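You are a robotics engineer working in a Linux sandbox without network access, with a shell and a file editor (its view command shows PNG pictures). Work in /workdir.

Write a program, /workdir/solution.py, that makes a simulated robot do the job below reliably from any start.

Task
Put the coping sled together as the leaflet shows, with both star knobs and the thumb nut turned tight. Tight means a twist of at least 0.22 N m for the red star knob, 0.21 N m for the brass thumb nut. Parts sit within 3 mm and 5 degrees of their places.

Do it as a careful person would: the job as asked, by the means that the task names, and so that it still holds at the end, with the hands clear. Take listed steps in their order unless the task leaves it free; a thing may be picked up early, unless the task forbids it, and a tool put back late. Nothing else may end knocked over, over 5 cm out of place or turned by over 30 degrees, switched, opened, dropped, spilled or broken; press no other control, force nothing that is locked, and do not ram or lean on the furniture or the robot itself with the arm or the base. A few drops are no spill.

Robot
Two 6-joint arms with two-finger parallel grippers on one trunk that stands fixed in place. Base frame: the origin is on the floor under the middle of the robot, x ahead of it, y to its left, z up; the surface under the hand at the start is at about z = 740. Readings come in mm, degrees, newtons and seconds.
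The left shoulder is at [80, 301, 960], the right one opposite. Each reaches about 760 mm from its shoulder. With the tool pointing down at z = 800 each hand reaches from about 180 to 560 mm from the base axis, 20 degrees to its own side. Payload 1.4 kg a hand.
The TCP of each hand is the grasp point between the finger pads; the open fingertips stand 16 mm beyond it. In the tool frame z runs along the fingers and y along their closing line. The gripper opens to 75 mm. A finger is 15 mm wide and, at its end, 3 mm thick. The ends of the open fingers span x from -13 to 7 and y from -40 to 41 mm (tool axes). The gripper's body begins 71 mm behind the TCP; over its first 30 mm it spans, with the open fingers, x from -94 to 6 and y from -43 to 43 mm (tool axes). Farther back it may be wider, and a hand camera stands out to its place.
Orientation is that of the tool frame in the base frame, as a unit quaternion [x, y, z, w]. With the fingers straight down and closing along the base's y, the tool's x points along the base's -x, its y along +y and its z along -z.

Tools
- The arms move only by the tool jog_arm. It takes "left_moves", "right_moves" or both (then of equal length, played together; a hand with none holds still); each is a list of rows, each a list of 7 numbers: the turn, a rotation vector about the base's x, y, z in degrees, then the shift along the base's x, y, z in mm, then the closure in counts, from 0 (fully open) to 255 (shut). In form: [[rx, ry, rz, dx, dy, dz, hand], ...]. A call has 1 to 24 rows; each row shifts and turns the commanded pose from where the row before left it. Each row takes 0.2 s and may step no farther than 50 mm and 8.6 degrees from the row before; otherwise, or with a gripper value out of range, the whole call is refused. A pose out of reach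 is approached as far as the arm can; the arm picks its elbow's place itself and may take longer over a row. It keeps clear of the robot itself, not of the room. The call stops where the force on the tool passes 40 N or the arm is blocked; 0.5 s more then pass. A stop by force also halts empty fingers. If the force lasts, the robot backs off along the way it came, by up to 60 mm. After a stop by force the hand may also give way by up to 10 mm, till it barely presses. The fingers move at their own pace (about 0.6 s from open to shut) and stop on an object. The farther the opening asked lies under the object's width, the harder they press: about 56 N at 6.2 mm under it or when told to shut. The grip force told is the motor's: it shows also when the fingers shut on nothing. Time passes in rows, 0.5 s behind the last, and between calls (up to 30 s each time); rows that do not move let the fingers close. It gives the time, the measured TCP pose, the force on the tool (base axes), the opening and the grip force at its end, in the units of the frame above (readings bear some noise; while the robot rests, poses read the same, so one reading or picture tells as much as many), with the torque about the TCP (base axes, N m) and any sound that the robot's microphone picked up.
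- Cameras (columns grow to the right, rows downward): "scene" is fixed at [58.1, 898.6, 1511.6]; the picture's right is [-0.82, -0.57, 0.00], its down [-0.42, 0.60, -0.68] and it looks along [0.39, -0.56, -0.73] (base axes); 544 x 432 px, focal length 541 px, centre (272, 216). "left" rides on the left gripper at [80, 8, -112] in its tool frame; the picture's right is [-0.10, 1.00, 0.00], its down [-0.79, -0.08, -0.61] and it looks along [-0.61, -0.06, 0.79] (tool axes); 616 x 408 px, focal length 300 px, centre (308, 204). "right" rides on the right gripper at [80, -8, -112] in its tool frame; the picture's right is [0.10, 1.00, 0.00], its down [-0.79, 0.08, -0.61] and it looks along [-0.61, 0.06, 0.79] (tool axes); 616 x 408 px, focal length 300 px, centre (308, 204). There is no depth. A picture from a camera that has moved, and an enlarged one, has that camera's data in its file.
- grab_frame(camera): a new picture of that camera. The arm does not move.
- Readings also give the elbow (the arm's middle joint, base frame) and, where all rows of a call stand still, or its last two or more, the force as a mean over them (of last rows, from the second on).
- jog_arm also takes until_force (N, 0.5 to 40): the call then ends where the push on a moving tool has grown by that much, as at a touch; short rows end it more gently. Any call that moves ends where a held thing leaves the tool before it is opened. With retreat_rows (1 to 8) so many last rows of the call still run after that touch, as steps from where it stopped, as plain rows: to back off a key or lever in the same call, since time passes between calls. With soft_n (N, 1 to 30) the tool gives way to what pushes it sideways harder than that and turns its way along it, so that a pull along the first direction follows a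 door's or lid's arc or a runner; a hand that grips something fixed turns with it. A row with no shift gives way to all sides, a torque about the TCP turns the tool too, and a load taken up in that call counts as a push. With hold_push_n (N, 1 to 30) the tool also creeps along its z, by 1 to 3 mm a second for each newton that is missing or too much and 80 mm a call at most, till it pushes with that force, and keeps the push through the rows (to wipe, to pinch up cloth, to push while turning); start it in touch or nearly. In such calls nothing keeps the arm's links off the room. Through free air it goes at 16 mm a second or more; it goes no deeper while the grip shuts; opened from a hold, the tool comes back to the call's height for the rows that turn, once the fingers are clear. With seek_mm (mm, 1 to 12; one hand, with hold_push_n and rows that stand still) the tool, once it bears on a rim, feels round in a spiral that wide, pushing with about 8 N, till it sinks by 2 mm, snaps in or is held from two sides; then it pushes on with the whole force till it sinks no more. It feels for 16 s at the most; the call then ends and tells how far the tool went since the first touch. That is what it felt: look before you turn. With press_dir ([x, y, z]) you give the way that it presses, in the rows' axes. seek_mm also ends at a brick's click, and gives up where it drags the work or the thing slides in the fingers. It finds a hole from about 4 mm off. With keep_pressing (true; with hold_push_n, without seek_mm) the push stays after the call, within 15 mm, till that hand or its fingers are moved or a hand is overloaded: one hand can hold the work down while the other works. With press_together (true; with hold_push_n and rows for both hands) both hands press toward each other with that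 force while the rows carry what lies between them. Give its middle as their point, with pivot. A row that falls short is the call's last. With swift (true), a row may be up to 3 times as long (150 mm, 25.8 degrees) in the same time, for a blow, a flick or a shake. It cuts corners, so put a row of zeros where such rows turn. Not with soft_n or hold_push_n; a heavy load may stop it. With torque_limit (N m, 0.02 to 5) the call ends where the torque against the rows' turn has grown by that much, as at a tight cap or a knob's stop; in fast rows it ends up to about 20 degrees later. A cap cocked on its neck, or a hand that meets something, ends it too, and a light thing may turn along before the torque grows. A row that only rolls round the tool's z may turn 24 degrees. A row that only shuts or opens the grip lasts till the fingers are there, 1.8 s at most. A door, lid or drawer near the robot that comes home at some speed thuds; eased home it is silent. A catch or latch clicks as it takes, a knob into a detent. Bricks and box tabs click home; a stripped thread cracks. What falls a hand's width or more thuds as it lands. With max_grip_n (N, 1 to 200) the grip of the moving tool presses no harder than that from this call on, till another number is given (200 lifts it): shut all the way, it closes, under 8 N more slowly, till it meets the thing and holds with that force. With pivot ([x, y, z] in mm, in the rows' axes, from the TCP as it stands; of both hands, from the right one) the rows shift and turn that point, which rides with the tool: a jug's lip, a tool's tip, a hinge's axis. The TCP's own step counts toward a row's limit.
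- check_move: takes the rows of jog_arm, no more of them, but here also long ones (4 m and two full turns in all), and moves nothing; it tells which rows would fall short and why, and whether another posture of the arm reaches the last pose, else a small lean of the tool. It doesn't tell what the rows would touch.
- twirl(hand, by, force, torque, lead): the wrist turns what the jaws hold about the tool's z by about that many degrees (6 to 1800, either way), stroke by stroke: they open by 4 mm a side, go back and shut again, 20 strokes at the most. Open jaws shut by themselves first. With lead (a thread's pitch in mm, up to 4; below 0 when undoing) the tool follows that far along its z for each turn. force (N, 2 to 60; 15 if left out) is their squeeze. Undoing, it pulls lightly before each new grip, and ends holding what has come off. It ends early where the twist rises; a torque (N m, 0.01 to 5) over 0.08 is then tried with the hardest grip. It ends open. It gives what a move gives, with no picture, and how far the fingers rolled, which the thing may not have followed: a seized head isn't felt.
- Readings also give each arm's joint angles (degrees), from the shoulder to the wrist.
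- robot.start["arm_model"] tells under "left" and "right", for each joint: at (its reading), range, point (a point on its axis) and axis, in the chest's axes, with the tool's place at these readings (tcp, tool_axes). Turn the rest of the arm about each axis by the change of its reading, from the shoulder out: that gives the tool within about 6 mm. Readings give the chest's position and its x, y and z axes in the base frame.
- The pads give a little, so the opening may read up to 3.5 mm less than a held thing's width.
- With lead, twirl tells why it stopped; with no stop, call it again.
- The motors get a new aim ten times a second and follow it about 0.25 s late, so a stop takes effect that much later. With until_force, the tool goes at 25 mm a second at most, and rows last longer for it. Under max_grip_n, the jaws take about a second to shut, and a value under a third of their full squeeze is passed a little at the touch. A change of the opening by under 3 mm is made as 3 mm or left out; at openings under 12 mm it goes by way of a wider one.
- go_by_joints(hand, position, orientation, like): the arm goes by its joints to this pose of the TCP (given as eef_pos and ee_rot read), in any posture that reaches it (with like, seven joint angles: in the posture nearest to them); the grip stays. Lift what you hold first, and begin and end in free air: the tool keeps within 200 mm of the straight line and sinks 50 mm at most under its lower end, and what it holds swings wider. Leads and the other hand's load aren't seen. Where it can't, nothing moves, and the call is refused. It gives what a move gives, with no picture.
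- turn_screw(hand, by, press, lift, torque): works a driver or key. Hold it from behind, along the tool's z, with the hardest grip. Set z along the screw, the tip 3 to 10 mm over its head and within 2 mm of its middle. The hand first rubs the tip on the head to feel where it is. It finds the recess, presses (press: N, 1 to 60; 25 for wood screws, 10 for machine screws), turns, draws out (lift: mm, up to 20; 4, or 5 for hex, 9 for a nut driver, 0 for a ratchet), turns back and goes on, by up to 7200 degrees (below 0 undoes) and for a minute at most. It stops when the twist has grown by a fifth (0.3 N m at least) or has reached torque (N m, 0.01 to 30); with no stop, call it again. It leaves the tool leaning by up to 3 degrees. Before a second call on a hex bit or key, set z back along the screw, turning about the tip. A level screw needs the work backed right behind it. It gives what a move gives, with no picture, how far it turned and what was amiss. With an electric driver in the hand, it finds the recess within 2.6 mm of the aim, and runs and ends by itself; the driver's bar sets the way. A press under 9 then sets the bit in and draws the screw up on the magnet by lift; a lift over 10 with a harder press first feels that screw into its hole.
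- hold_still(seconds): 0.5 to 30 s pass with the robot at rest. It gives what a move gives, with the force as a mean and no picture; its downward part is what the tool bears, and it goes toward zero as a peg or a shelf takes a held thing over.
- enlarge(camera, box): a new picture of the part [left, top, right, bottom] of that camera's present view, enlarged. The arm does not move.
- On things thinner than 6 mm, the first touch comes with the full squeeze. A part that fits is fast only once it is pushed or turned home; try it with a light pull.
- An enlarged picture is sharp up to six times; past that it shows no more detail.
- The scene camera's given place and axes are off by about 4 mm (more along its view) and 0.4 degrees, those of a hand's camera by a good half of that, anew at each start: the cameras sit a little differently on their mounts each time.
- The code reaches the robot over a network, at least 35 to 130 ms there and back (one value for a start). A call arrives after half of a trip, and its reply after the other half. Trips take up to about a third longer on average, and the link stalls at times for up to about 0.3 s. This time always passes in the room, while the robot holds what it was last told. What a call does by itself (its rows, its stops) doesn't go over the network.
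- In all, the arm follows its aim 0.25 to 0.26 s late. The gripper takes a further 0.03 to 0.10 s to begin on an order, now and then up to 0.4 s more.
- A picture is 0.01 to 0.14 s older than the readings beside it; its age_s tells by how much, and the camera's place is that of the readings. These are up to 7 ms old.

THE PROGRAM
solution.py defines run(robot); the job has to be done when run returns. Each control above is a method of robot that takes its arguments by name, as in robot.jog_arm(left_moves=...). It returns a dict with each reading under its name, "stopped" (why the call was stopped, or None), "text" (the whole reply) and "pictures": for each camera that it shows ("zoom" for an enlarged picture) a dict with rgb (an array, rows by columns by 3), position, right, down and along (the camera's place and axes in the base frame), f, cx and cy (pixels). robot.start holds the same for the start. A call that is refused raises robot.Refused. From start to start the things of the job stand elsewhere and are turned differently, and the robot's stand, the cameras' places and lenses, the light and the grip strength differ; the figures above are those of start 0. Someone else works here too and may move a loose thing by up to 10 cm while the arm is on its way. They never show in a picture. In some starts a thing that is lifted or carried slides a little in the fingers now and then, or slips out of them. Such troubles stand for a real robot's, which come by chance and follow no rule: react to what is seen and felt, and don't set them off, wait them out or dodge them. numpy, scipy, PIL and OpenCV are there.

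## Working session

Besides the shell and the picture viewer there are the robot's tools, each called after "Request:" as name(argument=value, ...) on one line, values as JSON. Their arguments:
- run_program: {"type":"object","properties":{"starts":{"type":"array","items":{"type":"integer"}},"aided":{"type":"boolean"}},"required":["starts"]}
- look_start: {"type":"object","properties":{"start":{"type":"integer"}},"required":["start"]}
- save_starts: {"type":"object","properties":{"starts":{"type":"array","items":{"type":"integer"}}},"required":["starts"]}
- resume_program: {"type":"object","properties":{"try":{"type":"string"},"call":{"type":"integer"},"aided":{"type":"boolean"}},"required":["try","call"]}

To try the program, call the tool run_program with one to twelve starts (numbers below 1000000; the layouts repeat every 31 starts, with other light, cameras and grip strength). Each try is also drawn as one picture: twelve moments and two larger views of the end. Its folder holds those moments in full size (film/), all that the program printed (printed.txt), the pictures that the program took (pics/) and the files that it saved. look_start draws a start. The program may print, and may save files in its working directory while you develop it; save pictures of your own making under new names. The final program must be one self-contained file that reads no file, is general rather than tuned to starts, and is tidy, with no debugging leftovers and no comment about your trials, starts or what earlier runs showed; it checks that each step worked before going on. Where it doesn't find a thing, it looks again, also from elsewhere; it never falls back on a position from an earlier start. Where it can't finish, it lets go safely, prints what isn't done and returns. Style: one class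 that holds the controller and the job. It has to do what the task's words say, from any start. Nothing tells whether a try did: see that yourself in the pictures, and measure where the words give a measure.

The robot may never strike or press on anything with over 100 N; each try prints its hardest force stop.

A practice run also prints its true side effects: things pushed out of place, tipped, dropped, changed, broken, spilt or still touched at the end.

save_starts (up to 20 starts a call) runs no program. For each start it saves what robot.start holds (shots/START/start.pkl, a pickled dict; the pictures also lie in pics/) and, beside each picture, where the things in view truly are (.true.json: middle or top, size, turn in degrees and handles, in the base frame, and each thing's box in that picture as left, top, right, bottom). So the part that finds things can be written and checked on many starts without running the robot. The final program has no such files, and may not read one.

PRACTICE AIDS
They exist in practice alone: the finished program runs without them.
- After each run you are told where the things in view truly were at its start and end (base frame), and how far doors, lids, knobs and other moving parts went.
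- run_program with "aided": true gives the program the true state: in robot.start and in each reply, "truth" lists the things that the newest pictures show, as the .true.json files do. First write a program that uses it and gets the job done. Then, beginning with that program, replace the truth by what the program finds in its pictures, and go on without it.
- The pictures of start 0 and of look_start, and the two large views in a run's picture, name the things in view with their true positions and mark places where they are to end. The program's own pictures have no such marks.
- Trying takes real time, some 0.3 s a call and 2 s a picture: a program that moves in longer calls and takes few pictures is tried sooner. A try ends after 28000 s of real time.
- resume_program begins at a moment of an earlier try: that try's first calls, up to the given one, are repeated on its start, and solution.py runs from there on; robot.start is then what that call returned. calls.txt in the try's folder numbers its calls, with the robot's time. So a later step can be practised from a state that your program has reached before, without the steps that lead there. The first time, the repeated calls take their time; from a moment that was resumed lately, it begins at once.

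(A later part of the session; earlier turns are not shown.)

```bash
cd /workdir && cat src/a_geom.py src/d_models.py src/m_motion.py
```

```text
"""Assembles the coping sled with two soft arms, guided by the cameras on the hands.

Lengths are in mm and angles in degrees; a pose is a 4 x 4 matrix.
"""
from contextlib import suppress
from itertools import product

import cv2
import numpy as np
from scipy import ndimage
from scipy.linalg import block_diag
from scipy.spatial import ConvexHull, cKDTree
from scipy.spatial.transform import Rotation

norm = np.linalg.norm
inv = np.linalg.inv
TABLE = 740.0


class Record:
    """A bundle of named values."""

    def __init__(self, **values):
        self.__dict__.update(values)


# ---------------------------------------------------------------- poses

def shift(x, y=None, z=0.0):
    pose = np.eye(4)
    pose[:3, 3] = x if y is None else (x, y, z)
    return pose


def turn(axis, angle):
    c, s = np.cos(np.radians(angle)), np.sin(np.radians(angle))
    i, j = {"x": (1, 2), "y": (2, 0), "z": (0, 1)}[axis]
    pose = np.eye(4)
    pose[i, i], pose[i, j], pose[j, i], pose[j, j] = c, -s, s, c
    return pose


def from_vector(v):
    """Pose of [rotation vector, shift]."""
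    pose = shift(v[3:])
    pose[:3, :3] = cv2.Rodrigues(np.radians(np.asarray(v[:3], float)))[0]
    return pose


def to_vector(pose):
    return np.r_[Rotation.from_matrix(pose[:3, :3]).as_rotvec(degrees=True), pose[:3, 3]]


def apply(pose, points):
    return np.asarray(points, float) @ pose[:3, :3].T + pose[:3, 3]


def gap(a, b):
    """The turn and the shift, in base axes, that take pose a to pose b."""
    return np.r_[to_vector(b @ inv(a))[:3], b[:3, 3] - a[:3, 3]]


def on_table(x, y, yaw=0.0, z=0.0):
    return shift(x, y, TABLE + z) @ turn("z", yaw)


def yaw_of(pose):
    return np.degrees(np.arctan2(pose[1, 0] - pose[0, 1], pose[0, 0] + pose[1, 1]))


def lean_of(pose):
    return np.degrees(np.arccos(np.clip(pose[2, 2], -1, 1)))


def levelled(pose):
    return shift(pose[:3, 3]) @ turn("z", yaw_of(pose))


def apart(a, b):
    """The distance between two poses along the table."""
    return norm(a[:2, 3] - b[:2, 3])


def wrap(angle, period=360.0):
    return (angle + period / 2) % period - period / 2


def unit(v):
    return v / np.maximum(norm(v, axis=-1, keepdims=True), 1e-9)


def between(a, b, share):
    """The pose that share of the way from a to b."""
    step = to_vector(inv(a) @ b)
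    return a @ from_vector(step * share)


# ---------------------------------------------------------------- arm kinematics

SIDE = {"left": 1, "right": -1}
DOWN = turn("y", 180)
WRIST_TO_TCP = np.array([44.0, 0.0, 166.3])
UPPER_ARM, FOREARM = 264.0, np.hypot(245.0, 60.0)
ELBOW_BEND = np.degrees(np.arctan2(60.0, 245.0))
JOINT_LOW = np.array([-110.0, -20, 22, -85, -80, -115])
JOINT_HIGH = np.array([110.0, 112, 160, 85, 80, 115])
LEAD_ROOM = 2.5
FRICTION = np.array([0.42, 1.75, 0.95, 1.05, 1.05, 0.85])
# An arm's errors: six joint offsets, six joints' play, two sags, and the lean and shift of its root.
ERROR_MEAN = np.array([0, 0.8, 0, 0, 0, 0, 0.19, 0.08, 0.04, 0.11, 0.18, 0.11, 0.2, 1.3, 0, -1, 0, 0, 0])
ERROR_SPREAD = np.array([0.4, 0.5, 1.2, 2.5, 2.5, 3, *[0.04] * 6, 0.3, 0.4, 0.2, 0.3, 20, 20, 20])


def joint_frames(root, q):
    """Frames of the six joints (swing, shoulder, elbow, pitch, roll, spin) and of the tool."""
    frames = [root @ turn("z", q[0])]
    for offset, axis, angle in (((20, 0, 0), "y", q[1]), ((0, 0, UPPER_ARM), "y", q[2] - 90),
                                ((245, 0, 60), "y", q[3] - 90), ((0, 0, -74), "x", q[4]),
                                ((0, 0, 0), "z", q[5])):
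        frames.append(frames[-1] @ shift(*offset) @ turn(axis, angle))
    return frames + [frames[-1] @ DOWN @ shift(WRIST_TO_TCP)]


def forward(root, q):
    return joint_frames(root, q)[-1]


def inverse(root, pose):
    """Joint angles for a tool pose, elbow up; None beyond the arm's length."""
    pose = inv(root) @ pose
    wrist = apply(pose, -WRIST_TO_TCP)
    swing = np.degrees(np.arctan2(wrist[1], wrist[0]))
    m = turn("z", -swing) @ pose @ DOWN
    pitch = np.arctan2(m[0, 2], m[2, 2])
    roll, spin = np.degrees([np.arcsin(np.clip(-m[1, 2], -1, 1)), np.arctan2(m[1, 0], m[1, 1])])
    out, up = np.hypot(*wrist[:2]) - 20 + 74 * np.sin(pitch), wrist[2] + 74 * np.cos(pitch)
    cosine = (out ** 2 + up ** 2 - UPPER_ARM ** 2 - FOREARM ** 2) / (2 * UPPER_ARM * FOREARM)
    if abs(cosine) > 1:
        return None
    bend = np.arccos(cosine)
    lift = np.degrees(np.arctan2(out, up) - np.arctan2(FOREARM * np.sin(bend), UPPER_ARM + FOREARM * cosine))
    elbow = np.degrees(bend) + ELBOW_BEND
    return np.array([swing, lift, elbow, np.degrees(pitch) + 180 - lift - elbow, roll, spin])


def jacobian(root, q):
    """The tool's turn (degrees) and shift (mm) in base axes for one degree of each joint."""
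    frames = joint_frames(root, q)
    axes = np.array([frame[:3, axis] for frame, axis in zip(frames, (2, 1, 1, 1, 0, 2))])
    levers = frames[-1][:3, 3] - np.array([frame[:3, 3] for frame in frames[:6]])
    return np.vstack([axes.T, np.radians(np.cross(axes, levers)).T])


def tool_pose(point, yaw, tilt=0.0):
    """Fingers down at a point; tilt swings the fingertips forward, away from the camera."""
    return shift(point) @ turn("z", yaw) @ turn("y", -tilt) @ DOWN


def tool_reading(reply, hand):
    pose = shift(reply[hand + "_eef_pos"])
    pose[:3, :3] = Rotation.from_quat(reply[hand + "_ee_rot"]).as_matrix()
    return pose


def refine(root, q, pose, doubt=0.04):
    """Joint angles that agree best with both the rounded joint readings and the pose reading."""
    rates = jacobian(root, q) / 0.05
    return q + np.linalg.solve(rates.T @ rates + np.eye(6) / doubt ** 2, rates.T @ gap(forward(root, q), pose) / 0.05)


def weight_on_joints(q):
    """How the arm's weight on the shoulder and on the wrist's pitch differs from the usual."""
    return np.sin(np.radians(q[1])) - 0.7, np.sin(np.radians(q[1] + q[2] + q[3])) - 0.26


def timed(root, path, pace):
    """Joint angles for each row along a path, with a gentle start and end."""
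    path = np.vstack([np.linspace(a, b, int(np.abs(b - a).max() / 8) + 1, endpoint=False)
                      for a, b in zip(path, path[1:])] + [path[-1]])
    poses = [forward(root, q) for q in path]
    steps = np.array([gap(a, b) for a, b in zip(poses, poses[1:])])
    rows = np.r_[0, np.cumsum(np.maximum(norm(steps[:, :3], axis=1) / 7.5, norm(steps[:, 3:], axis=1) / 42) + 1e-6)]
    count = int(rows[-1] / pace + min(2.5, 1 + 3 * rows[-1] / pace))
    speed = np.minimum(1, np.minimum(np.arange(count) + 1, count - np.arange(count) - 0.4) / 2.0)
    times = np.cumsum(speed) / speed.sum() * rows[-1]
    return np.array([np.interp(times, rows, joint) for joint in path.T]).T


# ---------------------------------------------------------------- the hand and the things of the job

# Limits of log(red / green), log(green / blue) and log(brightest), all relative to the table's wood.
COLOURS = {
    "wood": ((-0.05, 0.06), (-0.07, 0.09), (-0.9, 0.6)),
    "woody": ((-0.05, 0.16), (-0.08, 0.3), (-1.2, 1)),
    "green": ((-2, -0.22), (-0.3, 0.3), (-2.2, 0.1)),
    "dark": ((-0.35, 0.12), (-0.75, 0.02), (-4, -0.62)),
    "shade": ((-2, 0.1), (-0.7, 0.4), (-4, -0.85)),
    "white": ((-0.2, -0.04), (-0.35, -0.1), (-0.6, 1)),
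    "cherry": ((0.27, 0.55), (0.02, 0.36), (-1.4, 0.4)),
    "orange": ((0.35, 1.5), (0.33, 3), (-1.4, 0.7)),
    "warm": ((0.16, 1.5), (-0.25, 3), (-2, 0.7)),
    "red": ((0.5, 3), (-0.45, 0.2), (-2, 0.3)),
    "blue": ((-3, -0.28), (-3, -0.42), (-2.2, 0.5)),
    "slate": ((-0.6, -0.08), (-0.6, -0.08), (-2.5, -0.2)),
    "walnut": ((0.1, 0.38), (-0.17, 0.22), (-2.2, -0.55)),
    "brass": ((-0.02, 0.38), (0.28, 3), (-1.8, 0.8)),
    "steel": ((-0.25, -0.04), (-0.42, -0.12), (-1.4, 0.6)),
}


def finger(side):
    """A finger's two blades, with its inner face at y = 0."""
    tip = [(x, y, 15) for x in (6, -6.3) for y in (0, 2.7)]
    waist = [(x, y, -11) for x in (6, -26) for y in (0, 7.25)]
    root = [(x, y, z) for x, z in ((6, -51), (6, -67), (-57, -49), (-57, -67)) for y in (2.5, 23.8)]
    return np.array(tip + waist) * (1, side, 1), np.array(waist + root) * (1, side, 1)


OPEN_FINGERS = join(*[hull(blade + (0, side * 37.5, 0), 1.5) for side in (1, -1) for blade in finger(side)])
FINGERS = {side: [solid(blade) for blade in finger(side)]
           + block((-94, -57), sorted((0, side * 22)), (-67, -47)).solids for side in (1, -1)}
HOUSING = block((-94, 8), (-48, 48), (-101, -57)).solids
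WRIST = block((-82, -6), (-38, 38), (-205, -100)).solids + block((-10, 106), (-26, 26), (-144, -104)).solids


def hand_solids(opening):
    return HOUSING + [body for side in (1, -1) for body in moved(FINGERS[side], shift(0, side * opening / 2))]


def stud(x, y, top):
    tip = lathe([(4, top - 16), (4, top - 1.9), (3.05, top)], (x, y), METAL, 16, 2.2)
    return join(piece(tip.edges[np.abs(tip.edges[:, 2] - top + 2) < 1], tip.rings), holes([(x, y)], 3.05, top, 16),
                piece(solids=lathe([(4, 12), (4, top - 2), (3, top)], (x, y)).solids))


def pin(x, y):
    tip = lathe([(3, 12), (3, PIN_TOP - 1.2), (1.85, PIN_TOP)], (x, y), METAL, 12, 99)
    return join(piece(tip.edges[tip.edges[:, 2] == PIN_TOP], solids=tip.solids), holes([(x, y)], 3, PIN_TOP - 1.2, 12))


STUDS = {"A": (-95, -12, 74.8), "B": (0, -12, 74.8), "C": (78, -20, 95.2)}
PINS, PIN_TOP = [(-95, -50), (-95, 26), (0, -50), (0, 26), (-60, 60), (60, 60)], 24.0
LETTERING = np.array([[(x, y, 12) for x in np.arange(40, 112, 1.5)] for y in (-66, -64, -62, -60)])
BASE = join(block((-125, 125), (-75, 75), (0, 12), step=4), *[stud(*s) for s in STUDS.values()], *[pin(*p) for p in PINS])
BASE_SKIN = skin(BASE.solids)
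PEG_HEIGHT = 17.0
BOARD_SKIN = skin(join(block((-55, 55), (-22, 22), (0, 10)),
                       *[lathe([(8, 10), (8, PEG_HEIGHT - 1)], (x, 0)) for x in (-30, 30)]).solids)
TRUNK_SKIN = skin(block((100, 166), (-440, 440), (60, 118)).solids, 12)
LEAFLET_SKIN = skin([solid([(x, y, z) for x in (-210, 210) for y, z in ((0, 0), (130, 266), (193, 0))])], 12)


def kind(name, colour, shape, period, width, tips, pinch, place=0.0, lead=0.0, rim=None):
    """A sort of part, which looks the same after a turn by period (0: by any turn).

    It is that wide between the fingers. They close along its y on y = place, lead mm short of its middle,
    with their tips and the middle of their touch at those heights. Rim is its colour seen at a slant.
    """
    span = np.abs(shape.edges[shape.edges[:, 12] == HOLE, 0]).max(initial=0) * (period > 100)
    extent = np.ptp(np.vstack([body.points for body in shape.solids]), axis=0)
    return Record(name=name, colour=colour, rim=rim or colour, shape=shape, period=period, width=width, tips=tips,
                  pinch=pinch, place=place, lead=lead, skin=skin(shape.solids), height=extent[2],
                  span=span, radius=norm(extent) / 2, area=np.sort(extent)[1:].prod())


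GUARD = kind("chip guard", "orange", join(
    block((-85, 85), (-10.65, 9), (0, 5.7)), block((-85, 85), (8.6, 14.15), (0, 41.8), group=WALL),
    holes([(-60, 0), (60, 0)], 3.55, 5.7)), 360, 6, 20, 31, place=11.4, lead=20, rim="warm")
FENCE = kind("fence block", "cherry", join(
    block((-54, 54), (-13, 13), (0, 18), 0.35), holes([(0, 0)], 4.6, 18), holes([(-38, 0), (38, 0)], 3.5, 18)),
    180, 26, 3, 11, rim="warm")
SPACER = kind("spacer", "dark", join(
    lathe([(9.5, 0), (10, 0.5), (10, 13.5), (9.5, 14)]), holes([(0, 0)], 4.55, 14)), 0, 20, 2.5, 8, rim="shade")
BAR = kind("clamp bar", "blue", join(
    block((-66, 66), (-15, 15), (0, 10), 0.25), holes([(-47.5, 0), (47.5, 0)], 4.7, 10)), 180, 30, 2, 6,
    rim="blue slate")
WASHER = kind("washer", "steel", join(
    lathe([(13.5, 0), (14, 0.5), (14, 4.5), (13.5, 5)], group=METAL), holes([(0, 0)], 4.5, 5),
    piece(circle((0, 0), 13.8, 4.8, (0, 1), (1, 0), FACE))), 0, 28, -2, 2.5)
KNOB = kind("star knob", "red", join(
    star([(16.4, 10.6), (17.7, 12.3), (17.7, 21.3), (16.4, 23)], 2.5), lathe([(9.6, 0), (9.6, 10.6)])), 72, 37.5, 10, 17)
GRIP = kind("walnut grip", "walnut", join(
    lathe([(17.8, 0), (17.8, 5.1), (13.5, 12.4), (16.4, 30), (16.45, 57.8), (12.6, 70)], splits=(2,)),
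    holes([(0, 0)], 4.55, 70)), 0, 33, 33, 45)
NUT = kind("thumb nut", "brass", join(
    lathe([(14.3, 6.3), (14.3, 13.9), (13.4, 15.4)]), lathe([(8.9, 0), (8.9, 6.3)]), holes([(0, 0)], 4.3, 15.4)),
    0, 28.6, 4.5, 10.5)
KINDS = (GUARD, FENCE, SPACER, BAR, WASHER, KNOB, GRIP, NUT)

# The leaflet's order: each part's kind and its seat on the base.
STEPS = [(GUARD, shift(0, 60, 12)),
         *[(FENCE, shift(x, -12, 12) @ turn("z", 90)) for x in (-95, 0)],
         *[(SPACER, shift(x, -12, 30)) for x in (-95, 0)],
         (BAR, shift(-47.5, -12, 44)),
         *[(WASHER, shift(x, -12, 54)) for x in (-95, 0)],
         *[(KNOB, shift(x, -12, 59)) for x in (-95, 0)],
         (GRIP, shift(78, -20, 12)),
         (NUT, shift(78, -20, 82))]


HOVER = 50.0
TILTS = {15: 0.0, 5: 1.5, 25: 0.7, 35: 2.5, 45: 5.0, 55: 9.0}
RELAY_COST = 4.0
# Where the hands look from: swing and reach from the shoulder, height, yaw and tilt; mirrored for the right arm.
STATIONS = ((30, 300, 250, 30, 0), (25, 420, 200, 10, 5), (-10, 300, 250, -10, 0), (-15, 430, 190, -40, 10),
            (-45, 380, 220, -20, 0), (-40, 420, 200, -75, 0), (5, 200, 250, 30, -10))


def grasp_on(kind, heading, tilt):
    """The tool's pose in a part's frame."""
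    t = np.radians(tilt)
    height = kind.tips + 15.5 * np.cos(t) + 6 * np.sin(t)
    back = kind.lead + (height - kind.pinch) * np.tan(t)
    return shift(0, kind.place, height) @ turn("z", heading) @ tool_pose((-back, 0, 0), 0, tilt)


def hover_over(kind, tool):
    """Where the tool waits before a grasp, so that its camera has the whole part in view."""
    back = unit(tool[:3, 0] * (1, 1, 0)) * 0.4 * kind.radius * (kind.period > 100)
    return shift(back + (0, 0, HOVER)) @ tool


def nearest_twin(kind, pose, other, seated=False):
    """Of the turns of a part about its axis that look the same, or sit the same, the one nearest to another pose."""
    angle = yaw_of(inv(pose) @ other)
    return pose @ turn("z", angle - (wrap(angle, kind.period) if kind.period > 100 * seated else 0))


def entries(seat):
    """The heights over its seat at which a part meets the tips of its studs and of its pins."""
    tips = [top for x, y, top in STUDS.values() if abs(y - seat[1, 3]) < 1 and abs(x - seat[0, 3]) < 50][:1]
    return [top - seat[2, 3] for top in tips + [PIN_TOP] * int(seat[2, 3] < PIN_TOP and seat[0, 3] < 50)]


def closure_for(opening):
    return int(np.clip(255 * (1 - opening / 75), 0, 255))


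class SledBuilder:
    """The controller of both arms and the job that they do."""

    def __init__(self, robot):
        self.robot = robot
        self.arms = {}
        for i, (hand, side) in enumerate(SIDE.items()):
            lens = read_picture(robot.start["pictures"][hand])
            mount = inv(tool_reading(robot.start, hand)) @ lens.pose
            self.arms[hand] = Record(
                name=hand, root=shift(60, side * 300, 960), lens=lens, told_mount=mount, mount=mount,
                wood=wood_colour([lens]), closure=0, held=None, parked=False, way=np.zeros(6), friction=np.c_[np.zeros(6), FRICTION],
                doubt=np.tile(np.eye(2) * 0.09, (6, 1, 1)), errors=3 + len(ERROR_MEAN) * i + np.arange(len(ERROR_MEAN)))
        self.parts = [Record(kind=kind, pose=None, level=0.0, spread=None, in_camera=None, mounted=False, seat=None)
                      for kind, _ in STEPS]
        self.base, self.table, self.fixtures = False, None, {"trunk": (on_table(0, 0), TRUNK_SKIN)}
        self.read(robot.start)
        self.state = np.r_[np.zeros(3), ERROR_MEAN, ERROR_MEAN]
        self.covariance = np.diag(np.r_[60, 60, 10, ERROR_SPREAD, ERROR_SPREAD] ** 2)
        for arm in self.arms.values():
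            self.trust_start(arm)

    # ------------------------------------------------------------ readings and their errors

    def read(self, reply):
        for hand, arm in self.arms.items():
            j, s = reply[hand + "_joint angles"], SIDE[hand]
            arm.q = refine(arm.root, [-s * j[0], j[1], j[3], j[4], s * (j[5] - 90), s * j[6]], tool_reading(reply, hand))
            arm.width = reply[hand + "_width"]
            arm.force = np.array(reply[hand + "_contact_force"])
        return reply

    def correction(self, arm, q, way, state=None):
        """What the links' true angles have beyond the motors' readings: offset, play and sag."""
        errors = (self.state if state is None else state)[arm.errors]
        load = weight_on_joints(q)
        return errors[:6] - errors[6:12] * way + np.array([0, errors[12] * load[0], 0, errors[13] * load[1], 0, 0])

    def root(self, arm, state=None):
        errors = (self.state if state is None else state)[arm.errors]
        return arm.root @ from_vector(np.r_[errors[14:16], 0, errors[16:]])

    def true_pose(self, arm, q, way, state=None):
        return forward(self.root(arm, state), q + self.correction(arm, q, way, state))

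    def angles(self, arm):
        return arm.q + self.correction(arm, arm.q, arm.way)

    def tool(self, arm):
        return self.true_pose(arm, arm.q, arm.way)

    def rates(self, arm, function):
        """How a function of the state changes with the base's pose and with an arm's errors."""
        here = function(self.state)
        rates = np.zeros((len(here), len(self.state)))
        for i in (0, 1, 2, *arm.errors):
            rates[:, i] = (function(self.state + 0.01 * np.eye(len(self.state))[i]) - here) / 0.01
        return rates

    def update(self, rates, surprise, spread, left):
        """Corrects the state by a measurement that had that spread beforehand and has that much left."""
        gain = self.covariance @ rates.T @ inv(spread)
        self.state = self.state + gain @ surprise
        self.covariance = self.covariance - gain @ (spread - left) @ gain.T

    def trust_start(self, arm):
        """In its start posture an arm's grasp point is close to where it is read."""
        def miss(state):
            return gap(forward(arm.root, arm.q), self.true_pose(arm, arm.q, arm.way, state))[3:]

        rates = self.rates(arm, miss)
        self.update(rates, -miss(self.state), rates @ self.covariance @ rates.T + np.eye(3) * 2 ** 2, 0)

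    def solve(self, arm, pose):
        """True joint angles for a tool pose, or None where the motors cannot get there."""
        angles = inverse(self.root(arm), pose)
        return angles if angles is not None and self.room_in_joints(arm, angles) > 0 else None

    def room_in_joints(self, arm, angles):
        q = angles - self.state[arm.errors[:6]]
        return np.minimum(q - JOINT_LOW, JOINT_HIGH - q).min()

    # ------------------------------------------------------------ motion

    def take_over(self, arm):
        """Makes the robot's commanded pose a known one: the pose that is read."""
        pose, q, s = forward(arm.root, arm.q), arm.q, SIDE[arm.name]
        arm.command = q.copy()
        with suppress(self.robot.Refused):
            self.read(self.robot.go_by_joints(
                hand=arm.name, position=pose[:3, 3].tolist(),
                orientation=Rotation.from_matrix(pose[:3, :3]).as_quat().tolist(),
                like=[float(a) for a in (-s * q[0], q[1], 0, q[2], q[3], 90 + s * q[4], s * q[5])]))

    def play(self, arm, commands, hold=0, **options):
        """Sends joint commands as rows; tells whether they all ran."""
        rows, scale = [], 3 if options.get("swift") else 1
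        for command in commands:
            start = arm.command
            step = gap(forward(arm.root, start), forward(arm.root, command))
            count = int(max(norm(step[:3]) / 8.2, norm(step[3:]) / 47) / scale) + 1
            poses = [forward(arm.root, q) for q in np.linspace(start, command, count + 1)]
            rows += [[*map(float, gap(a, b)), arm.closure] for a, b in zip(poses, poses[1:])]
            arm.command = command
        rows += [[0.0] * 6 + [arm.closure]] * hold
        for i in range(0, len(rows), 24):
            reply = self.read(self.robot.jog_arm(**{arm.name + "_moves": rows[i:i + 24]}, **options))
            if reply["stopped"] or "out of reach" in reply["text"]:
                self.take_over(arm)
                return False
        return True

    def drive(self, arm, path, pace=1.0, hold=1, free=True, **options):
        """Follows true joint angles. Each motor is led by as much as its friction takes; idle ones are left slack."""
        before, here, way = arm.q, self.angles(arm), np.zeros(6)
        commands, command, travel = [], arm.q + arm.friction[:, 0], np.zeros(6)
        for angles in timed(arm.root, [here, *path], pace):
            moving = np.abs(angles - here) > 0.04
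            travel = np.where(moving & (np.sign(angles - here) != way), 0, travel) + np.abs(angles - here) * moving
            way, here = np.where(moving, np.sign(angles - here), way), np.where(moving, angles, here)
            led = here - self.correction(arm, here, way) + arm.friction[:, 0] + arm.friction[:, 1] * way
            command = np.where(moving, led, command).clip(JOINT_LOW - LEAD_ROOM, JOINT_HIGH + LEAD_ROOM)
            commands.append(command)
        done = self.play(arm, commands, hold, **options)
        change = arm.q - before
        arm.way = np.where(travel > 1, way, (arm.way + change / ERROR_MEAN[6:12]).clip(-1, 1))
        self.age_calibration(arm, np.abs(change))
        if done and free:
            self.learn_friction(arm, np.abs(change), way)
        return done

    def learn_friction(self, arm, change, way):
        """Updates each joint's bias and friction from how far it rests behind its command."""
        for j in np.flatnonzero(way):
            doubt = arm.doubt[j] + np.eye(2) * (0.05 ** 2 + min(change[j] * 0.008, 0.15) ** 2)
            h = np.array([1, way[j]])
            gain = doubt @ h / (h @ doubt @ h + (0.17 if change[j] > 0.08 else 0.05) ** 2)
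            arm.friction[j] += gain * np.clip(arm.command[j] - arm.q[j] - h @ arm.friction[j], -0.7, 0.7)
            arm.friction[j] = arm.friction[j].clip((-1.5, 0.15), (1.5, 3.0))
            arm.doubt[j] = doubt - np.outer(gain, h @ doubt)

    def age_calibration(self, arm, moved):
        offsets = arm.errors[:6]
        self.covariance[offsets, offsets] += np.minimum(0.02 + 0.003 * moved, 0.08) ** 2

    def fingers(self, arm, opening, force=200):
        """Opens to that many mm, or shuts with at most that force."""
        arm.closure = closure_for(opening)
        self.play(arm, [], hold=1 if opening else 2, max_grip_n=force)
```

```bash
cd /workdir && cat src/r_handle.py
```

```text
    # ------------------------------------------------------------ taking and leaving parts

    def move(self, arm, pose, pace=0.4, **options):
        """Takes the tool straight to a pose nearby."""
        here = self.tool(arm)
        path = [inverse(self.root(arm), between(here, pose, share))
                for share in np.linspace(0, 1, int(norm(gap(here, pose)[3:]) / 10) + 2)[1:]]
        return all(q is not None for q in path) and self.drive(arm, path, pace, **options)

    def levers(self, arm, point):
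        """The tool's turn and the shift of a point that rides with it, for one degree of each joint."""
        rates = jacobian(self.root(arm), self.angles(arm))
        rates[3:] += np.cross(np.radians(rates[:3].T), point - self.tool(arm)[:3, 3]).T
        return rates

    def nudge(self, arm, rates, step):
        """Makes a small step, given in units of its tolerance, with the joints whose stick and slip harm it least."""
        best = (np.inf, None)
        for chosen in product((0, 1), repeat=6):
            used = rates * chosen
            change = np.linalg.solve(used.T @ used + np.eye(6) * 0.02, used.T @ step)
            change *= np.abs(change) > 0.08
            cost = norm(rates @ change - step) ** 2 + norm(rates * 0.13 * (change != 0)) ** 2 + 99 * (not change.any())
            best = min(best, (cost, change), key=lambda choice: choice[0])
        return self.drive(arm, [self.angles(arm) + best[1]], hold=2)

    def close_up(self, arm, kind, in_camera, margin=8.0):
        return self.look(arm, apply(in_camera, kind.skin), margin)

    def notice(self, view):
        """Brings the places of the loose parts up to date with a view; gives the parts that it shows."""
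        loose = [part for part in self.parts if part.pose is not None and not part.mounted]
        pairs = [(apart(part.pose, s.pose), part, s) for s in self.sightings(view) for part in loose if part.kind is s.kind]
        shown, used = [], []
        for moved_by, part, s in sorted(pairs, key=lambda pair: pair[0]):
            if moved_by < (135 if s.sure > 0.4 else 25) and part not in shown and s not in used:
                if distance(self.obstacles([part], fixed=False), moved(part.kind.shape.solids, s.pose)) > -2:
                    shown.append(part)
                    used.append(s)
                    part.pose = s.pose if s.sure > 0.3 else part.pose
        return shown

    def measure_loose(self, arm, part, doubt):
        """Fits a part that lies within some mm of where it is thought to be; tells whether it is there."""
        kind = part.kind
        view = self.close_up(arm, kind, inv(self.tool(arm) @ arm.mount) @ part.pose, 6 + doubt)
        camera = self.camera(view)
        ray = part.pose[:3, 3] - camera[:3, 3]
        resting = shift(ray * (TABLE + part.level - part.pose[2, 3]) / ray[2]) @ part.pose
        spread = np.diag([0.5, 0.5, doubt * 100 / kind.radius, doubt, doubt, 2]) ** 2
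        found = fit_lying(kind, view, inv(camera) @ resting, spread, self.blockers(view, [part]), doubt + 1)
        if found.share > 0.6:
            part.pose, part.spread = levelled(camera @ found.pose), found.spread
        return found.share > 0.6

    def measure_held(self, arm, closely=False):
        """Fits the part between the fingers, which may have slid; tells whether it is still there."""
        part, kind = arm.held, arm.held.kind
        if abs(arm.width + 1.5 - kind.width) > 4:
            return False
        to_part = np.kron(np.eye(2), (arm.mount @ part.in_camera)[:3, :3].T)
        spread = to_part @ np.diag([1, 3, 1.5, 2.5, 1.5, 2.5]) ** 2 @ to_part.T
        spread[2, 2] += 6 ** 2 * (kind is KNOB)
        views = [self.close_up(arm, kind, part.in_camera, 7)]
        found = fit_part(kind, views[0], part.in_camera, spread, views[0].fingers, 5)
        if found.share < 0.5:
            return False
        change = to_vector(inv(part.in_camera) @ found.pose)
        if closely and kind.period > 100:
            thirds = np.array_split(kind.skin[np.argsort(kind.skin[:, 0])], 3)
            views = [self.look(arm, apply(found.pose, third), 2) for third in thirds]
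        if norm(change[[3, 5]]) < 2.5 and norm(change[:2]) < 2:
            spread = part.spread + spread * 0.01
        found = fit(kind.shape, kind.rim, views, part.in_camera, spread, views[0].fingers, 1.5, found.pose)
        part.in_camera, part.spread = found.pose, found.spread
        return True

    def held_pose(self, arm):
        return self.tool(arm) @ arm.mount @ arm.held.in_camera

    def tool_for(self, arm, pose):
        """The tool's pose that puts the held part at a pose."""
        return pose @ inv(arm.mount @ arm.held.in_camera)

    def take(self, part, way):
        """Picks a part up; False if it is not where it was, or does not stay in the fingers."""
        arm, kind, planned = self.arms[way.hand], part.kind, part.pose
        grasp = shift(0, 0, max(0.7 - kind.tips - part.level, 0)) @ grasp_on(kind, way.heading, way.tilt)
        arm.closure = closure_for(kind.width + 20)
        if not self.travel(arm, self.solve(arm, hover_over(kind, part.pose @ grasp))):
            return False
        shown = self.notice(self.look(arm))
        if part in shown and apart(part.pose, planned) > 20:
            return False
        if not self.measure_loose(arm, part, 3 if part in shown else 8):
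            self.search(part)
            return False
        part.pose = nearest_twin(kind, part.pose, planned)
        if self.effort(arm, part.pose @ grasp, self.tool(arm), kind.width + 16, self.around(part)) == np.inf:
            return False
        self.move(arm, shift(0, 0, 10) @ part.pose @ grasp, hold=2)
        self.measure_loose(arm, part, 2)
        part.pose = nearest_twin(kind, part.pose, planned)
        self.move(arm, part.pose @ grasp, hold=2)
        self.fingers(arm, 0)
        arm.held, part.in_camera = part, inv(self.tool(arm) @ arm.mount) @ part.pose
        part.spread = part.spread + np.diag([1, 0.3, 2, 1, 1.5, 0.5]) ** 2
        if not self.measure_held(arm):
            self.let_go(arm)
            return False
        part.pose = None
        self.rise(arm, HOVER)
        return self.measure_held(arm, closely=True)

    def around(self, part):
        points = self.obstacles([part])
        return points[points[:, 2] > part.pose[2, 3] + 1]

    def let_go(self, arm, rise=HOVER):
        part = arm.held
        part.pose, part.level, arm.held = levelled(self.held_pose(arm)), 0.0, None
        self.fingers(arm, part.kind.width + 14)
        self.rise(arm, rise)

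    def set_down(self, arm, pose):
        """Leaves the held part on the table."""
        if not self.travel(arm, self.solve(arm, shift(0, 0, 30) @ self.tool_for(arm, pose))) or not self.measure_held(arm):
            return False
        self.move(arm, shift(0, 0, 6) @ self.tool_for(arm, pose))
        self.move(arm, shift(0, 0, -3) @ self.tool_for(arm, pose), 0.15, free=False)
        part = arm.held
        self.let_go(arm)
        return self.measure_loose(arm, part, 4)

    # ------------------------------------------------------------ putting parts on the studs and pins

    def misfit(self, arm, goal):
        """Looks at the base; gives the held part's pose and the step to a goal given in the base's frame."""
        to_camera = inv(self.tool(arm) @ arm.mount) @ self.base_pose()
        tips = np.array([*STUDS.values(), *[(*p, PIN_TOP) for p in PINS]])
        tips = tips[norm(tips[:, :2] - goal[:2, 3], axis=1) < max(arm.held.kind.radius, 30)]
        views = [self.look(arm), self.look(arm, apply(to_camera, tips), 20)]
        base = self.measure_base(views)
        if base is None:
            return None, None
        here = self.held_pose(arm)
        step = gap(here, nearest_twin(arm.held.kind, base @ goal, here, seated=True))
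        return here, step

    def aim(self, arm, goal):
        """Puts the held part where the shoulder alone takes it down to a goal; gives the shoulder's turn for that."""
        span = arm.held.kind.span
        tolerance = np.array([1.2, 1.2, 20 / max(span, 3), 0.4, 0.4, 2.5])
        for tries in range(12):
            here, step = self.misfit(arm, goal)
            if here is None:
                return None
            rates = self.levers(arm, here[:3, 3])
            arc = rates[:, 1] / rates[5, 1]
            rest = step - arc * step[5]
            miss = norm(rest[3:5]) + span * np.radians(abs(rest[2]))
            if miss < 0.6 + 0.07 * tries and norm(rest[:2]) < 2.5 and -12 < step[5] < -2:
                return step[5] / rates[5, 1]
            rates[:5] -= np.outer(arc[:5], rates[5])
            self.nudge(arm, rates / tolerance[:, None], np.r_[rest[:5], step[5] + 7] / tolerance)
        return None

    def height_over(self, arm, seat):
        return (inv(self.base_pose() @ seat) @ self.held_pose(arm))[2, 3]

    def wiggle(self, arm, size=1.0):
        """Rocks the wrist while the hand presses down, which frees a part that has caught."""
        rest, swings = arm.command, np.diag([0, 0, 0, 4, 3, 4])[3:] * size
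        self.play(arm, [rest + sign * swing for swing in swings for sign in (1, 1, -1, -1)] + [rest], hold=2)
        arm.way[3:] = 0

    def sink(self, arm, seat, height):
        """Moves the held part to a height over its seat, or presses toward it; gives the height that it has then."""
        pose = nearest_twin(arm.held.kind, self.base_pose() @ seat @ shift(0, 0, height), self.held_pose(arm), True)
        self.move(arm, self.tool_for(arm, pose), 0.25, free=False)
        return self.height_over(arm, seat)

    def lower(self, arm, seat):
        """Takes the held part down its studs and pins; tells whether it gets to its seat."""
        floor, height, stalls = max(-arm.held.kind.tips, 0), self.height_over(arm, seat), 0
        while stalls < 6:
            goal = max(height - 13, floor - 4)
            height = self.sink(arm, seat, goal)
            if goal < floor and height < floor + 4.5:
                return True
            if height > goal + 7:
                self.sink(arm, seat, height + 4)
                self.sink(arm, seat, height - 4 - stalls)
                self.wiggle(arm, 1 + stalls / 4)
                height, stalls = self.height_over(arm, seat), stalls + 1
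        return False

    def enter(self, arm, seat):
        """Sets the held part on the tips of its studs or pins; tells whether they have found its holes."""
        part, entry = arm.held, shift(0, 0, entries(seat)[0]) @ seat
        angle = self.aim(arm, shift(0, 0, -0.7) @ entry)
        if angle is None:
            return False
        self.drive(arm, [self.angles(arm) + (0, angle + 0.3, 0, 0, 0, 0)], 0.15, hold=0, free=False)
        self.move(arm, shift(0, 0, -7 - self.height_over(arm, entry)) @ self.tool(arm), 0.15, free=False)
        for wiggled in (False, True):
            here, step = self.misfit(arm, entry)
            if here is None:
                return False
            if step[5] > 2.5:
                return norm(step[3:5]) < 5
            if not wiggled:
                self.wiggle(arm, 0.7)
        ray = here[:3, 3] - (self.tool(arm) @ arm.mount)[:3, 3]
        part.in_camera[:3, 3] *= 1 + np.clip(step[5], -4, 4) / ray[2]
        return False

    def thread_on(self, arm, seat):
        """Puts the held part over its studs and pins and takes it down to its seat."""
        entry = shift(0, 0, entries(seat)[0]) @ seat
        start = self.tool_for(arm, self.base_pose() @ shift(0, 0, 22) @ entry)
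        if not self.travel(arm, self.solve(arm, start)) or not self.measure_held(arm):
            return False
        self.misfit(arm, seat)
        self.move(arm, self.tool_for(arm, self.base_pose() @ shift(0, 0, 7) @ entry), hold=2)
        if arm.held.kind in (KNOB, NUT):
            return True
        for _ in range(5):
            if self.enter(arm, seat):
                seated = self.lower(arm, seat)
                self.misfit(arm, seat)
                return seated
            self.rise(arm, 7 - self.height_over(arm, entry), 0.2)
        return False

    def check_seat(self, arm, part, seat):
        """Looks at a part that was left on the base; tells whether it sits on its seat, and notes just how."""
        kind, part.pose = part.kind, self.base_pose() @ seat
        views = [self.look(arm), self.close_up(arm, kind, inv(self.tool(arm) @ arm.mount) @ part.pose, 12)]
        base = self.measure_base(views)
        expected = inv(self.camera(views[1])) @ (self.base_pose() if base is None else base) @ seat
        spread = np.diag([0.7, 0.7, 0.7 if kind.span else 30, 0.7, 0.7, 2]) ** 2
        found = fit_part(kind, views[1], expected, spread, self.blockers(views[1], [part]), 4)
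        miss = to_vector(inv(expected) @ found.pose)
        part.mounted = found.share > 0.5 and norm(miss[3:5]) < 2.5 and abs(miss[5]) < 3 and norm(miss[:2]) < 4
        part.seat = seat @ shift(*miss[3:5].clip(-0.7, 0.7)) @ turn("z", miss[2])
        return part.mounted
```

```bash
cd /workdir && cat src/n_sight.py src/o_plan.py src/p_survey.py src/q_grasp.py
```

```text
    # ------------------------------------------------------------ sight

    def look(self, arm, at=None, margin=8.0):
        """A picture from a hand's camera, enlarged round some points in that camera's frame if they are given."""
        if at is None:
            picture = self.robot.grab_frame(camera=arm.name)["pictures"][arm.name]
        else:
            lens = arm.lens
            pixels = project(lens, at).clip(0, lens.size)
            need = np.ptp(pixels, axis=0) + 2 * margin * lens.f / at[:, 2].mean()
            size = lens.size * np.clip((need / lens.size).max(), 0.2, 1)
            corner = ((pixels.min(0) + pixels.max(0) - size) / 2).clip(0, lens.size - size)
            box = [int(edge) for edge in (*corner, *(corner + size))]
            picture = self.robot.enlarge(camera=arm.name, box=box)["pictures"]["zoom"]
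        view = read_picture(picture)
        arm.q = refine(arm.root, arm.q, view.pose @ inv(arm.told_mount), 0.3)
        view.arm, view.q, view.way, view.opening = arm, arm.q, arm.way, arm.width
        return self.develop(view)

    def develop(self, view):
        """Scales a view's colours by the table's and marks what the hand hides."""
        view.image = view.raw / view.arm.wood
        view.fingers = moved(hand_solids(view.opening), inv(view.arm.mount))
        view.hand = silhouette(view, [body.points for body in view.fingers], int(view.f / 90))
        return view

    def camera(self, view, state=None):
        return self.true_pose(view.arm, view.q, view.way, state) @ view.arm.mount

    def expect(self, view, pose=None):
        """A pose (or the base's) in a view's camera, how the state moves it there, and its covariance."""
        def seen(state):
            return inv(self.camera(view, state)) @ (on_table(*state[:3]) if pose is None else pose)

        expected = seen(self.state)
        rates = self.rates(view.arm, lambda state: to_vector(inv(expected) @ seen(state)))
        joints = rates[:, view.arm.errors[:6]]
        return expected, rates, (rates @ self.covariance @ rates.T + joints @ joints.T * 0.1 ** 2
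                                 + np.diag([0.2, 0.2, 0.2, 0.7, 0.7, 0.7]) ** 2)

    def blockers(self, view, but=()):
        """The solids of the hand and of the parts, in a view's camera."""
        to_camera, bodies = inv(self.camera(view)), list(view.fingers)
        for part in self.parts:
            if part not in but and (part is view.arm.held or part.pose is not None):
                pose = part.in_camera if part is view.arm.held else to_camera @ self.place_of(part)
                bodies += moved(part.kind.shape.solids, pose)
        return bodies

    def place_of(self, part):
        return self.base_pose() @ part.seat if part.mounted else part.pose

    def base_pose(self):
        return on_table(*self.state[:3])

    def measure_base(self, views, start=None):
        """Fits the base and corrects the state by it; gives its pose by this camera, or None."""
        expected, rates, spread = self.expect(views[0])
        reach = 12.0 if start is not None else np.clip(3 * np.sqrt(np.trace(spread[3:, 3:])), 4, 15)
        mounted = [part for part in self.parts if part.mounted]
        found = fit(BASE, "green shade", views, expected, spread, self.blockers(views[0], mounted), reach, start, mounted)
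        if found.share < 0.6 or found.count < 25:
            return None
        self.update(rates, to_vector(inv(expected) @ found.pose), spread, found.spread)
        return self.camera(views[0]) @ found.pose

    def calibrate_mount(self, arm):
        """Finds where the camera sits from how the open fingers look."""
        view = self.look(arm, apply(inv(arm.told_mount), [(0, y, z) for y in (-45, 45) for z in (-15, 15)]))
        found = fit(OPEN_FINGERS, "dark", [view], inv(arm.told_mount), np.diag([0.1, 0.1, 0.1, 3, 3, 3]) ** 2, (), 6)
        if found.share > 0.7:
            arm.mount = inv(found.pose)

    def find_base(self, views):
        """Finds the base in survey views, and with it the errors of both arms."""
        matches = sorted(((*match_base(view, self.camera(view)), view) for view in views), key=lambda m: -m[0])
        matches = [(inv(self.camera(view)) @ pose, view) for score, pose, view in matches if score > 0.3]
        if not matches:
            return False
        pose = self.camera(matches[0][1]) @ matches[0][0]
        self.state[:3] = *pose[:2, 3], yaw_of(pose)
        self.forget_base(60, 10)
        used, covariance = [], self.covariance
        for start, view in matches:
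            expected, _, spread = self.expect(view)
            start = start @ turn("z", 180 * (abs(yaw_of(inv(expected) @ start)) > 90))
            known = np.trace(spread[3:, 3:]) < 25
            if known or norm(gap(expected, start)[3:]) < 130:
                if self.measure_base([view], None if known else start) is not None:
                    used.append(view)
        if self.lettering(used, 180) > self.lettering(used, 0):
            self.state[2] += 180
        self.covariance = covariance
        used = [view for view in used if self.measure_base([view]) is not None]
        return all(any(view.arm is arm for view in used) for arm in self.arms.values())

    def forget_base(self, shifted, turned):
        self.covariance[:3], self.covariance[:, :3] = 0, 0
        self.covariance[:3, :3] = np.diag([shifted, shifted, turned]) ** 2

    def lettering(self, views, yaw):
        """How patchy the base looks where its name is printed, were it turned by that yaw."""
        values = []
        for view in views:
            pixels = project(view, apply(inv(self.camera(view)) @ self.base_pose() @ turn("z", yaw), LETTERING))
            shown = in_frame(view, pixels) & (sample(view.hand.astype(np.float32), pixels) == 0)
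            steps = np.abs(np.diff(np.log(sample(view.image, pixels)[..., 0] + 0.04), axis=1))
            values += list(steps[shown[:, 1:] & shown[:, :-1]])
        return np.mean(values) if values else 0.0

    # ------------------------------------------------------------ room to move

    def obstacles(self, but=(), fixed=True):
        """Points on everything that stands on the table, or on the parts alone."""
        clouds = [apply(self.base_pose(), BASE_SKIN)] if self.base and fixed else []
        clouds += [apply(pose, points) for pose, points in self.fixtures.values() if fixed]
        clouds += [apply(self.place_of(part), part.kind.skin) for part in self.parts
                   if part.pose is not None and part not in but]
        return np.vstack(clouds + [np.zeros((0, 3))])

    def clearance(self, arm, angles, opening, points, load=()):
        """How far the arm, and a load given as solids in the tool's frame, stay from some points."""
        frames = joint_frames(self.root(arm), angles)
        local = apply(inv(frames[-1]), points)
        room = distance(local[(np.abs(local - (0, 0, -70)) < 190).all(1)], [*hand_solids(opening), *WRIST, *load])
        tall = points[points[:, 2] > TABLE + 60]
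        for a, b in ((frames[2][:3, 3], frames[3][:3, 3]), (frames[3][:3, 3], frames[4][:3, 3])):
            share = np.clip((tall - a) @ (b - a) / ((b - a) @ (b - a)), 0, 1)
            room = min(room, norm(tall - a - np.outer(share, b - a), axis=1).min(initial=200) - 55)
        lowest = min(apply(frames[-1], body.points)[:, 2].min() for body in HOUSING + WRIST)
        return min(room, lowest - TABLE)

    def load_of(self, arm):
        return moved(arm.held.kind.shape.solids, arm.mount @ arm.held.in_camera) if arm.held else []

    def upright(self, arm, angles, rise):
        """Joint angles along a straight rise of the tool; None where the arm cannot follow it."""
        pose = forward(self.root(arm), angles)
        path = [inverse(self.root(arm), shift(0, 0, dz) @ pose) for dz in np.linspace(0, rise, int(abs(rise) / 12) + 2)]
        return None if any(q is None or self.room_in_joints(arm, q) < -2 for q in path) else path

    def route(self, arm, goal):
        """The lowest way to some joint angles, up, across and down, that keeps clear of everything."""
        here, points, load = self.angles(arm), self.obstacles(), self.load_of(arm)
        heights = [forward(self.root(arm), q)[2, 3] for q in (here, goal)]
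        best = (-np.inf, None)
        for level in (0, *np.arange(TABLE + 70, TABLE + 271, 25)):
            up, down = (self.upright(arm, q, max(level - z, 0)) for q, z in zip((here, goal), heights))
            if up is None or down is None or 0 < level < min(heights):
                continue
            across = np.linspace(up[-1], down[-1], int(np.abs(down[-1] - up[-1]).max() / 2.5) + 2)
            room = 18.0
            for q in across:
                lowest = min(apply(forward(self.root(arm), q), body.points)[:, 2].min() for body in FINGERS[1] + load)
                room = min(room, lowest - TABLE, self.clearance(arm, q, arm.width, points, load))
                if room <= best[0]:
                    break
            if room > best[0]:
                best = room, up[1:] * int(level > heights[0]) + down[::-1][:len(down) if level > heights[1] else 1]
            if room >= 18:
                break
        return best[1] if best[0] > 4 else None

    def travel(self, arm, goal):
        """Goes to some joint angles, once the other arm is out of the way."""
        for other in self.arms.values():
            if other is not arm and not other.parked:
                self.park(other)
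        arm.parked = False
        return self.follow(arm, goal)

    def follow(self, arm, goal):
        for _ in range(3):
            path = self.route(arm, goal)
            if path is not None and self.drive(arm, path):
                return True
            self.rise(arm, 30)
        return False

    def rise(self, arm, height, pace=0.5):
        path = self.upright(arm, self.angles(arm), height)
        return path is not None and self.drive(arm, path[1:], pace, free=False)

    def park(self, arm):
        side = SIDE[arm.name]
        arm.parked = self.follow(arm, inverse(self.root(arm), tool_pose([250, side * 480, 980], side * 40)))

    # ------------------------------------------------------------ finding things

    def survey(self, stations):
        """Takes pictures of the table from stations given as swing, reach, height, yaw and tilt."""
        views = []
        for arm in sorted(self.arms.values(), key=lambda arm: arm.parked):
            side = SIDE[arm.name]
            self.fingers(arm, 75)
            for swing, reach, height, yaw, tilt in stations:
                point = apply(arm.root @ turn("z", side * swing), (reach, 0, 0))
                goal = self.solve(arm, tool_pose((*point[:2], TABLE + height), side * yaw, tilt))
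                if goal is not None and self.travel(arm, goal):
                    views.append(self.look(arm))
                    if arm.mount is arm.told_mount:
                        self.calibrate_mount(arm)
        return views

    def viewpoints(self, point, away):
        """Arms and joint angles, the easiest first, from which a camera has a point in free view that far away."""
        points, found = self.obstacles(), []
        for arm in self.arms.values():
            for yaw, tilt in product(range(0, 360, 20), (5, 20, 35)):
                pose = tool_pose(point, yaw, tilt) @ shift(-apply(arm.mount, (0, -0.3 * away, 0.95 * away)))
                cost = TILTS[5] * tilt / 30 + 2 * arm.parked + self.effort(arm, pose, pose, 75, points, 8)
                if cost < np.inf and self.clearance(arm, self.solve(arm, pose), 75, points) > 15:
                    found.append(Record(cost=cost, arm=arm, yaw=yaw, angles=self.solve(arm, pose)))
        chosen = []
        for candidate in sorted(found, key=lambda candidate: candidate.cost):
            if all(abs(wrap(candidate.yaw - other.yaw)) > 45 for other in chosen):
                chosen.append(candidate)
        return chosen

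    def search(self, part):
        """Looks for a part round the place where it was, from several sides; tells whether it was found."""
        for viewpoint in self.viewpoints(part.pose[:3, 3], 290)[:4]:
            viewpoint.arm.closure = 0
            if self.travel(viewpoint.arm, viewpoint.angles) and part in self.notice(self.look(viewpoint.arm)):
                return True
        part.pose = None
        return False

    def map_table(self, views):
        """Finds the table's top and the leaflet that stands on it."""
        wood, white = (np.max([plan_view(view, self.camera(view), colour_mask(name, view.image), 0) for view in views], 0)
                       for name in ("wood", "white"))
        score, pose = match_rectangle(white * (1 - wood), wood, (210, 96), 25, range(-178, 0, 2))
        if score > 0.3:
            self.fixtures["leaflet"] = pose @ shift(0, -96, 0), LEAFLET_SKIN
        labels, _ = ndimage.label(ndimage.binary_opening(wood > 0.5, iterations=2))
        top = labels == np.bincount(labels[labels > 0]).argmax()
        self.table = ConvexHull(GRID[top][:, :2]).equations

    def inside_table(self, points):
        """How far some points stay from the table's edge."""
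        return -(np.atleast_2d(points)[:, :2] @ self.table[:, :2].T + self.table[:, 2]).max()

    def sightings(self, view, kinds=KINDS):
        """The loose parts that a view seems to show, each with a measure of how sure that is."""
        camera, seen = self.camera(view), []
        for kind in kinds:
            for overlap, pose in match_blobs(view, camera, kind, [(shift(0, 0, PEG_HEIGHT * (kind is WASHER)), kind.period)]):
                beyond_base = (np.abs(apply(inv(self.base_pose()), pose[:3, 3])[:2]) - (125, 75)).max()
                if beyond_base < 0 or self.inside_table(pose[:3, 3]) < 0 or self.behind_leaflet(pose[:3, 3]):
                    continue
                found = fit_lying(kind, view, inv(camera) @ pose, np.diag([1, 1, 8, 5, 5, 3.0]) ** 2, view.fingers, 5)
                sure = overlap * found.share * wood_around(view, kind.shape, found.pose)
                if sure > 0.15:
                    seen.append(Record(kind=kind, pose=levelled(camera @ found.pose), level=pose[2, 3] - TABLE, sure=sure,
                                       weight=(sure / found.pose[2, 3]) ** 2))
        return seen

    def behind_leaflet(self, point):
        if "leaflet" not in self.fixtures:
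            return False
        x, y, _ = apply(inv(self.fixtures["leaflet"][0]), point)
        return abs(x) < 210 and y > 0

    def find_parts(self, views):
        """Gives each loose part the place where most views show one of its kind."""
        seen = sorted((s for view in views for s in self.sightings(view)), key=lambda s: -s.weight)
        groups = []
        for s in seen:
            group = next((g for g in groups if g[0].kind is s.kind and apart(g[0].pose, s.pose) < 28), None)
            groups.append([s]) if group is None else group.append(s)
        loose = [part for part in self.parts if not part.mounted]
        for part in loose:
            part.pose = None
        for group in sorted(groups, key=lambda g: -sum(s.sure ** 2 for s in g)):
            kind, pose = group[0].kind, group[0].pose.copy()
            pose[:3, 3] = np.average([s.pose[:3, 3] for s in group], 0, [s.weight for s in group])
            part = next((part for part in loose if part.kind is kind and part.pose is None), None)
            others = self.obstacles(fixed=False)
            if part and distance(others, moved(kind.shape.solids, pose)) > -2:
                part.pose, part.level = pose, group[0].level

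    def find_board(self):
        """The peg board lies under the two washers."""
        poses = [part.pose for part in self.parts if part.kind is WASHER and part.pose is not None]
        if "board" not in self.fixtures and len(poses) == 2 and abs(apart(*poses) - 60) < 15:
            a, b = (pose[:2, 3] for pose in poses)
            self.fixtures["board"] = on_table(*(a + b) / 2, np.degrees(np.arctan2(*(b - a)[::-1]))), BOARD_SKIN

    # ------------------------------------------------------------ choosing grasps

    def effort(self, arm, pose, start, opening, points, bound=np.inf):
        """How awkward it is to come straight to a tool pose from a start; infinite if that is over a bound."""
        path, joints, room = [], np.inf, np.inf
        for step in np.linspace(0, start[:3, 3] - pose[:3, 3], 4):
            path.append(self.solve(arm, shift(step) @ pose))
            joints = min(joints, 0 if path[-1] is None else self.room_in_joints(arm, path[-1]))
            if joints < 3 or 25 / joints > bound:
                return np.inf
        for angles in path:
            room = min(room, self.clearance(arm, angles, opening, points))
            if room < 2 or 25 / joints + 15 / room > bound:
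                return np.inf
        return 25 / joints + 15 / room

    def options(self, kind, pose, points, rise=None):
        """For each arm and each way to hold a part at a pose: the least effort and the heading that has it.

        With a rise the pose is a seat, to which the part comes straight down from that height.
        """
        points = points[(points[:, 2] > pose[2, 3] + 1) & (norm(points[:, :2] - pose[:2, 3], axis=1) < 420)]
        step = 180 if kind.period > 100 else 36 if kind is KNOB and not rise else 15
        best = {}
        for arm in self.arms.values():
            for tilt, cost in TILTS.items():
                for heading in np.arange(0, 360, step) + 90 * (kind is KNOB):
                    key = arm.name, tilt, heading * (kind.period == 360)
                    bound, tool = best.get(key, (30,))[0], pose @ grasp_on(kind, heading, tilt)
                    start = shift(0, 0, rise) @ tool if rise else hover_over(kind, tool)
                    effort = cost + self.effort(arm, tool, start, kind.width + 16, points, bound - cost)
                    if effort < bound:
                        best[key] = effort, heading
        return best

    @staticmethod
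    def link(starts, ends, target):
        """The cheapest way to take a part with one set of options and leave it at a target with another."""
        ways = [Record(cost=starts[key][0] + ends[key][0], hand=key[0], tilt=key[1], heading=starts[key][1],
                       target=target @ turn("z", ends[key][1] - starts[key][1])) for key in starts if key in ends]
        return min(ways, key=lambda way: way.cost, default=Record(cost=np.inf))

    def spots(self, kind, points, wish, count):
        """Free places on the table for a part: those with the least of a function of the place."""
        cells = GRID[::4, ::4].reshape(-1, 3)
        near, found = cKDTree(points[:, :2]), []
        for cell in cells[np.argsort(wish(cells))]:
            if all(norm(cell - pose[:3, 3]) > 45 for pose in found):
                for yaw in range(0, kind.period, 45) if kind.period > 100 else [0]:
                    outline = apply(on_table(*cell[:2], yaw), kind.skin[::5])
                    if self.inside_table(outline) > 20 and near.query(outline[:, :2])[0].min() > 24:
                        found.append(on_table(*cell[:2], yaw))
            if len(found) >= count:
                break
        return found

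    def spans(self, points):
        """How far some points are from the left and from the right shoulder."""
        return np.array([norm(points[..., :2] - arm.root[:2, 3], axis=-1) for arm in self.arms.values()])

    def plan(self, part, seat):
        """The next carry that brings a part to its seat: straight there, or to a spot where it is taken anew."""
        kind, points, target = part.kind, self.obstacles([part]), self.base_pose() @ seat
        starts = self.options(kind, part.pose, points)
        ends = self.options(kind, target, points, entries(seat)[0] + 25)
        best = self.link(starts, ends, target)
        best.seated = True
        if best.cost > RELAY_COST + 6:
            for spot in self.spots(kind, points, lambda cells: self.spans(cells).max(0) + abs(cells[:, 0] - 380), 12):
                there = self.options(kind, spot, points)
                way = self.link(starts, there, spot)
                way.cost += RELAY_COST + self.link(there, ends, target).cost
                way.seated = False
                best = min(best, way, key=lambda way: way.cost)
        return best if best.cost < np.inf else None
```

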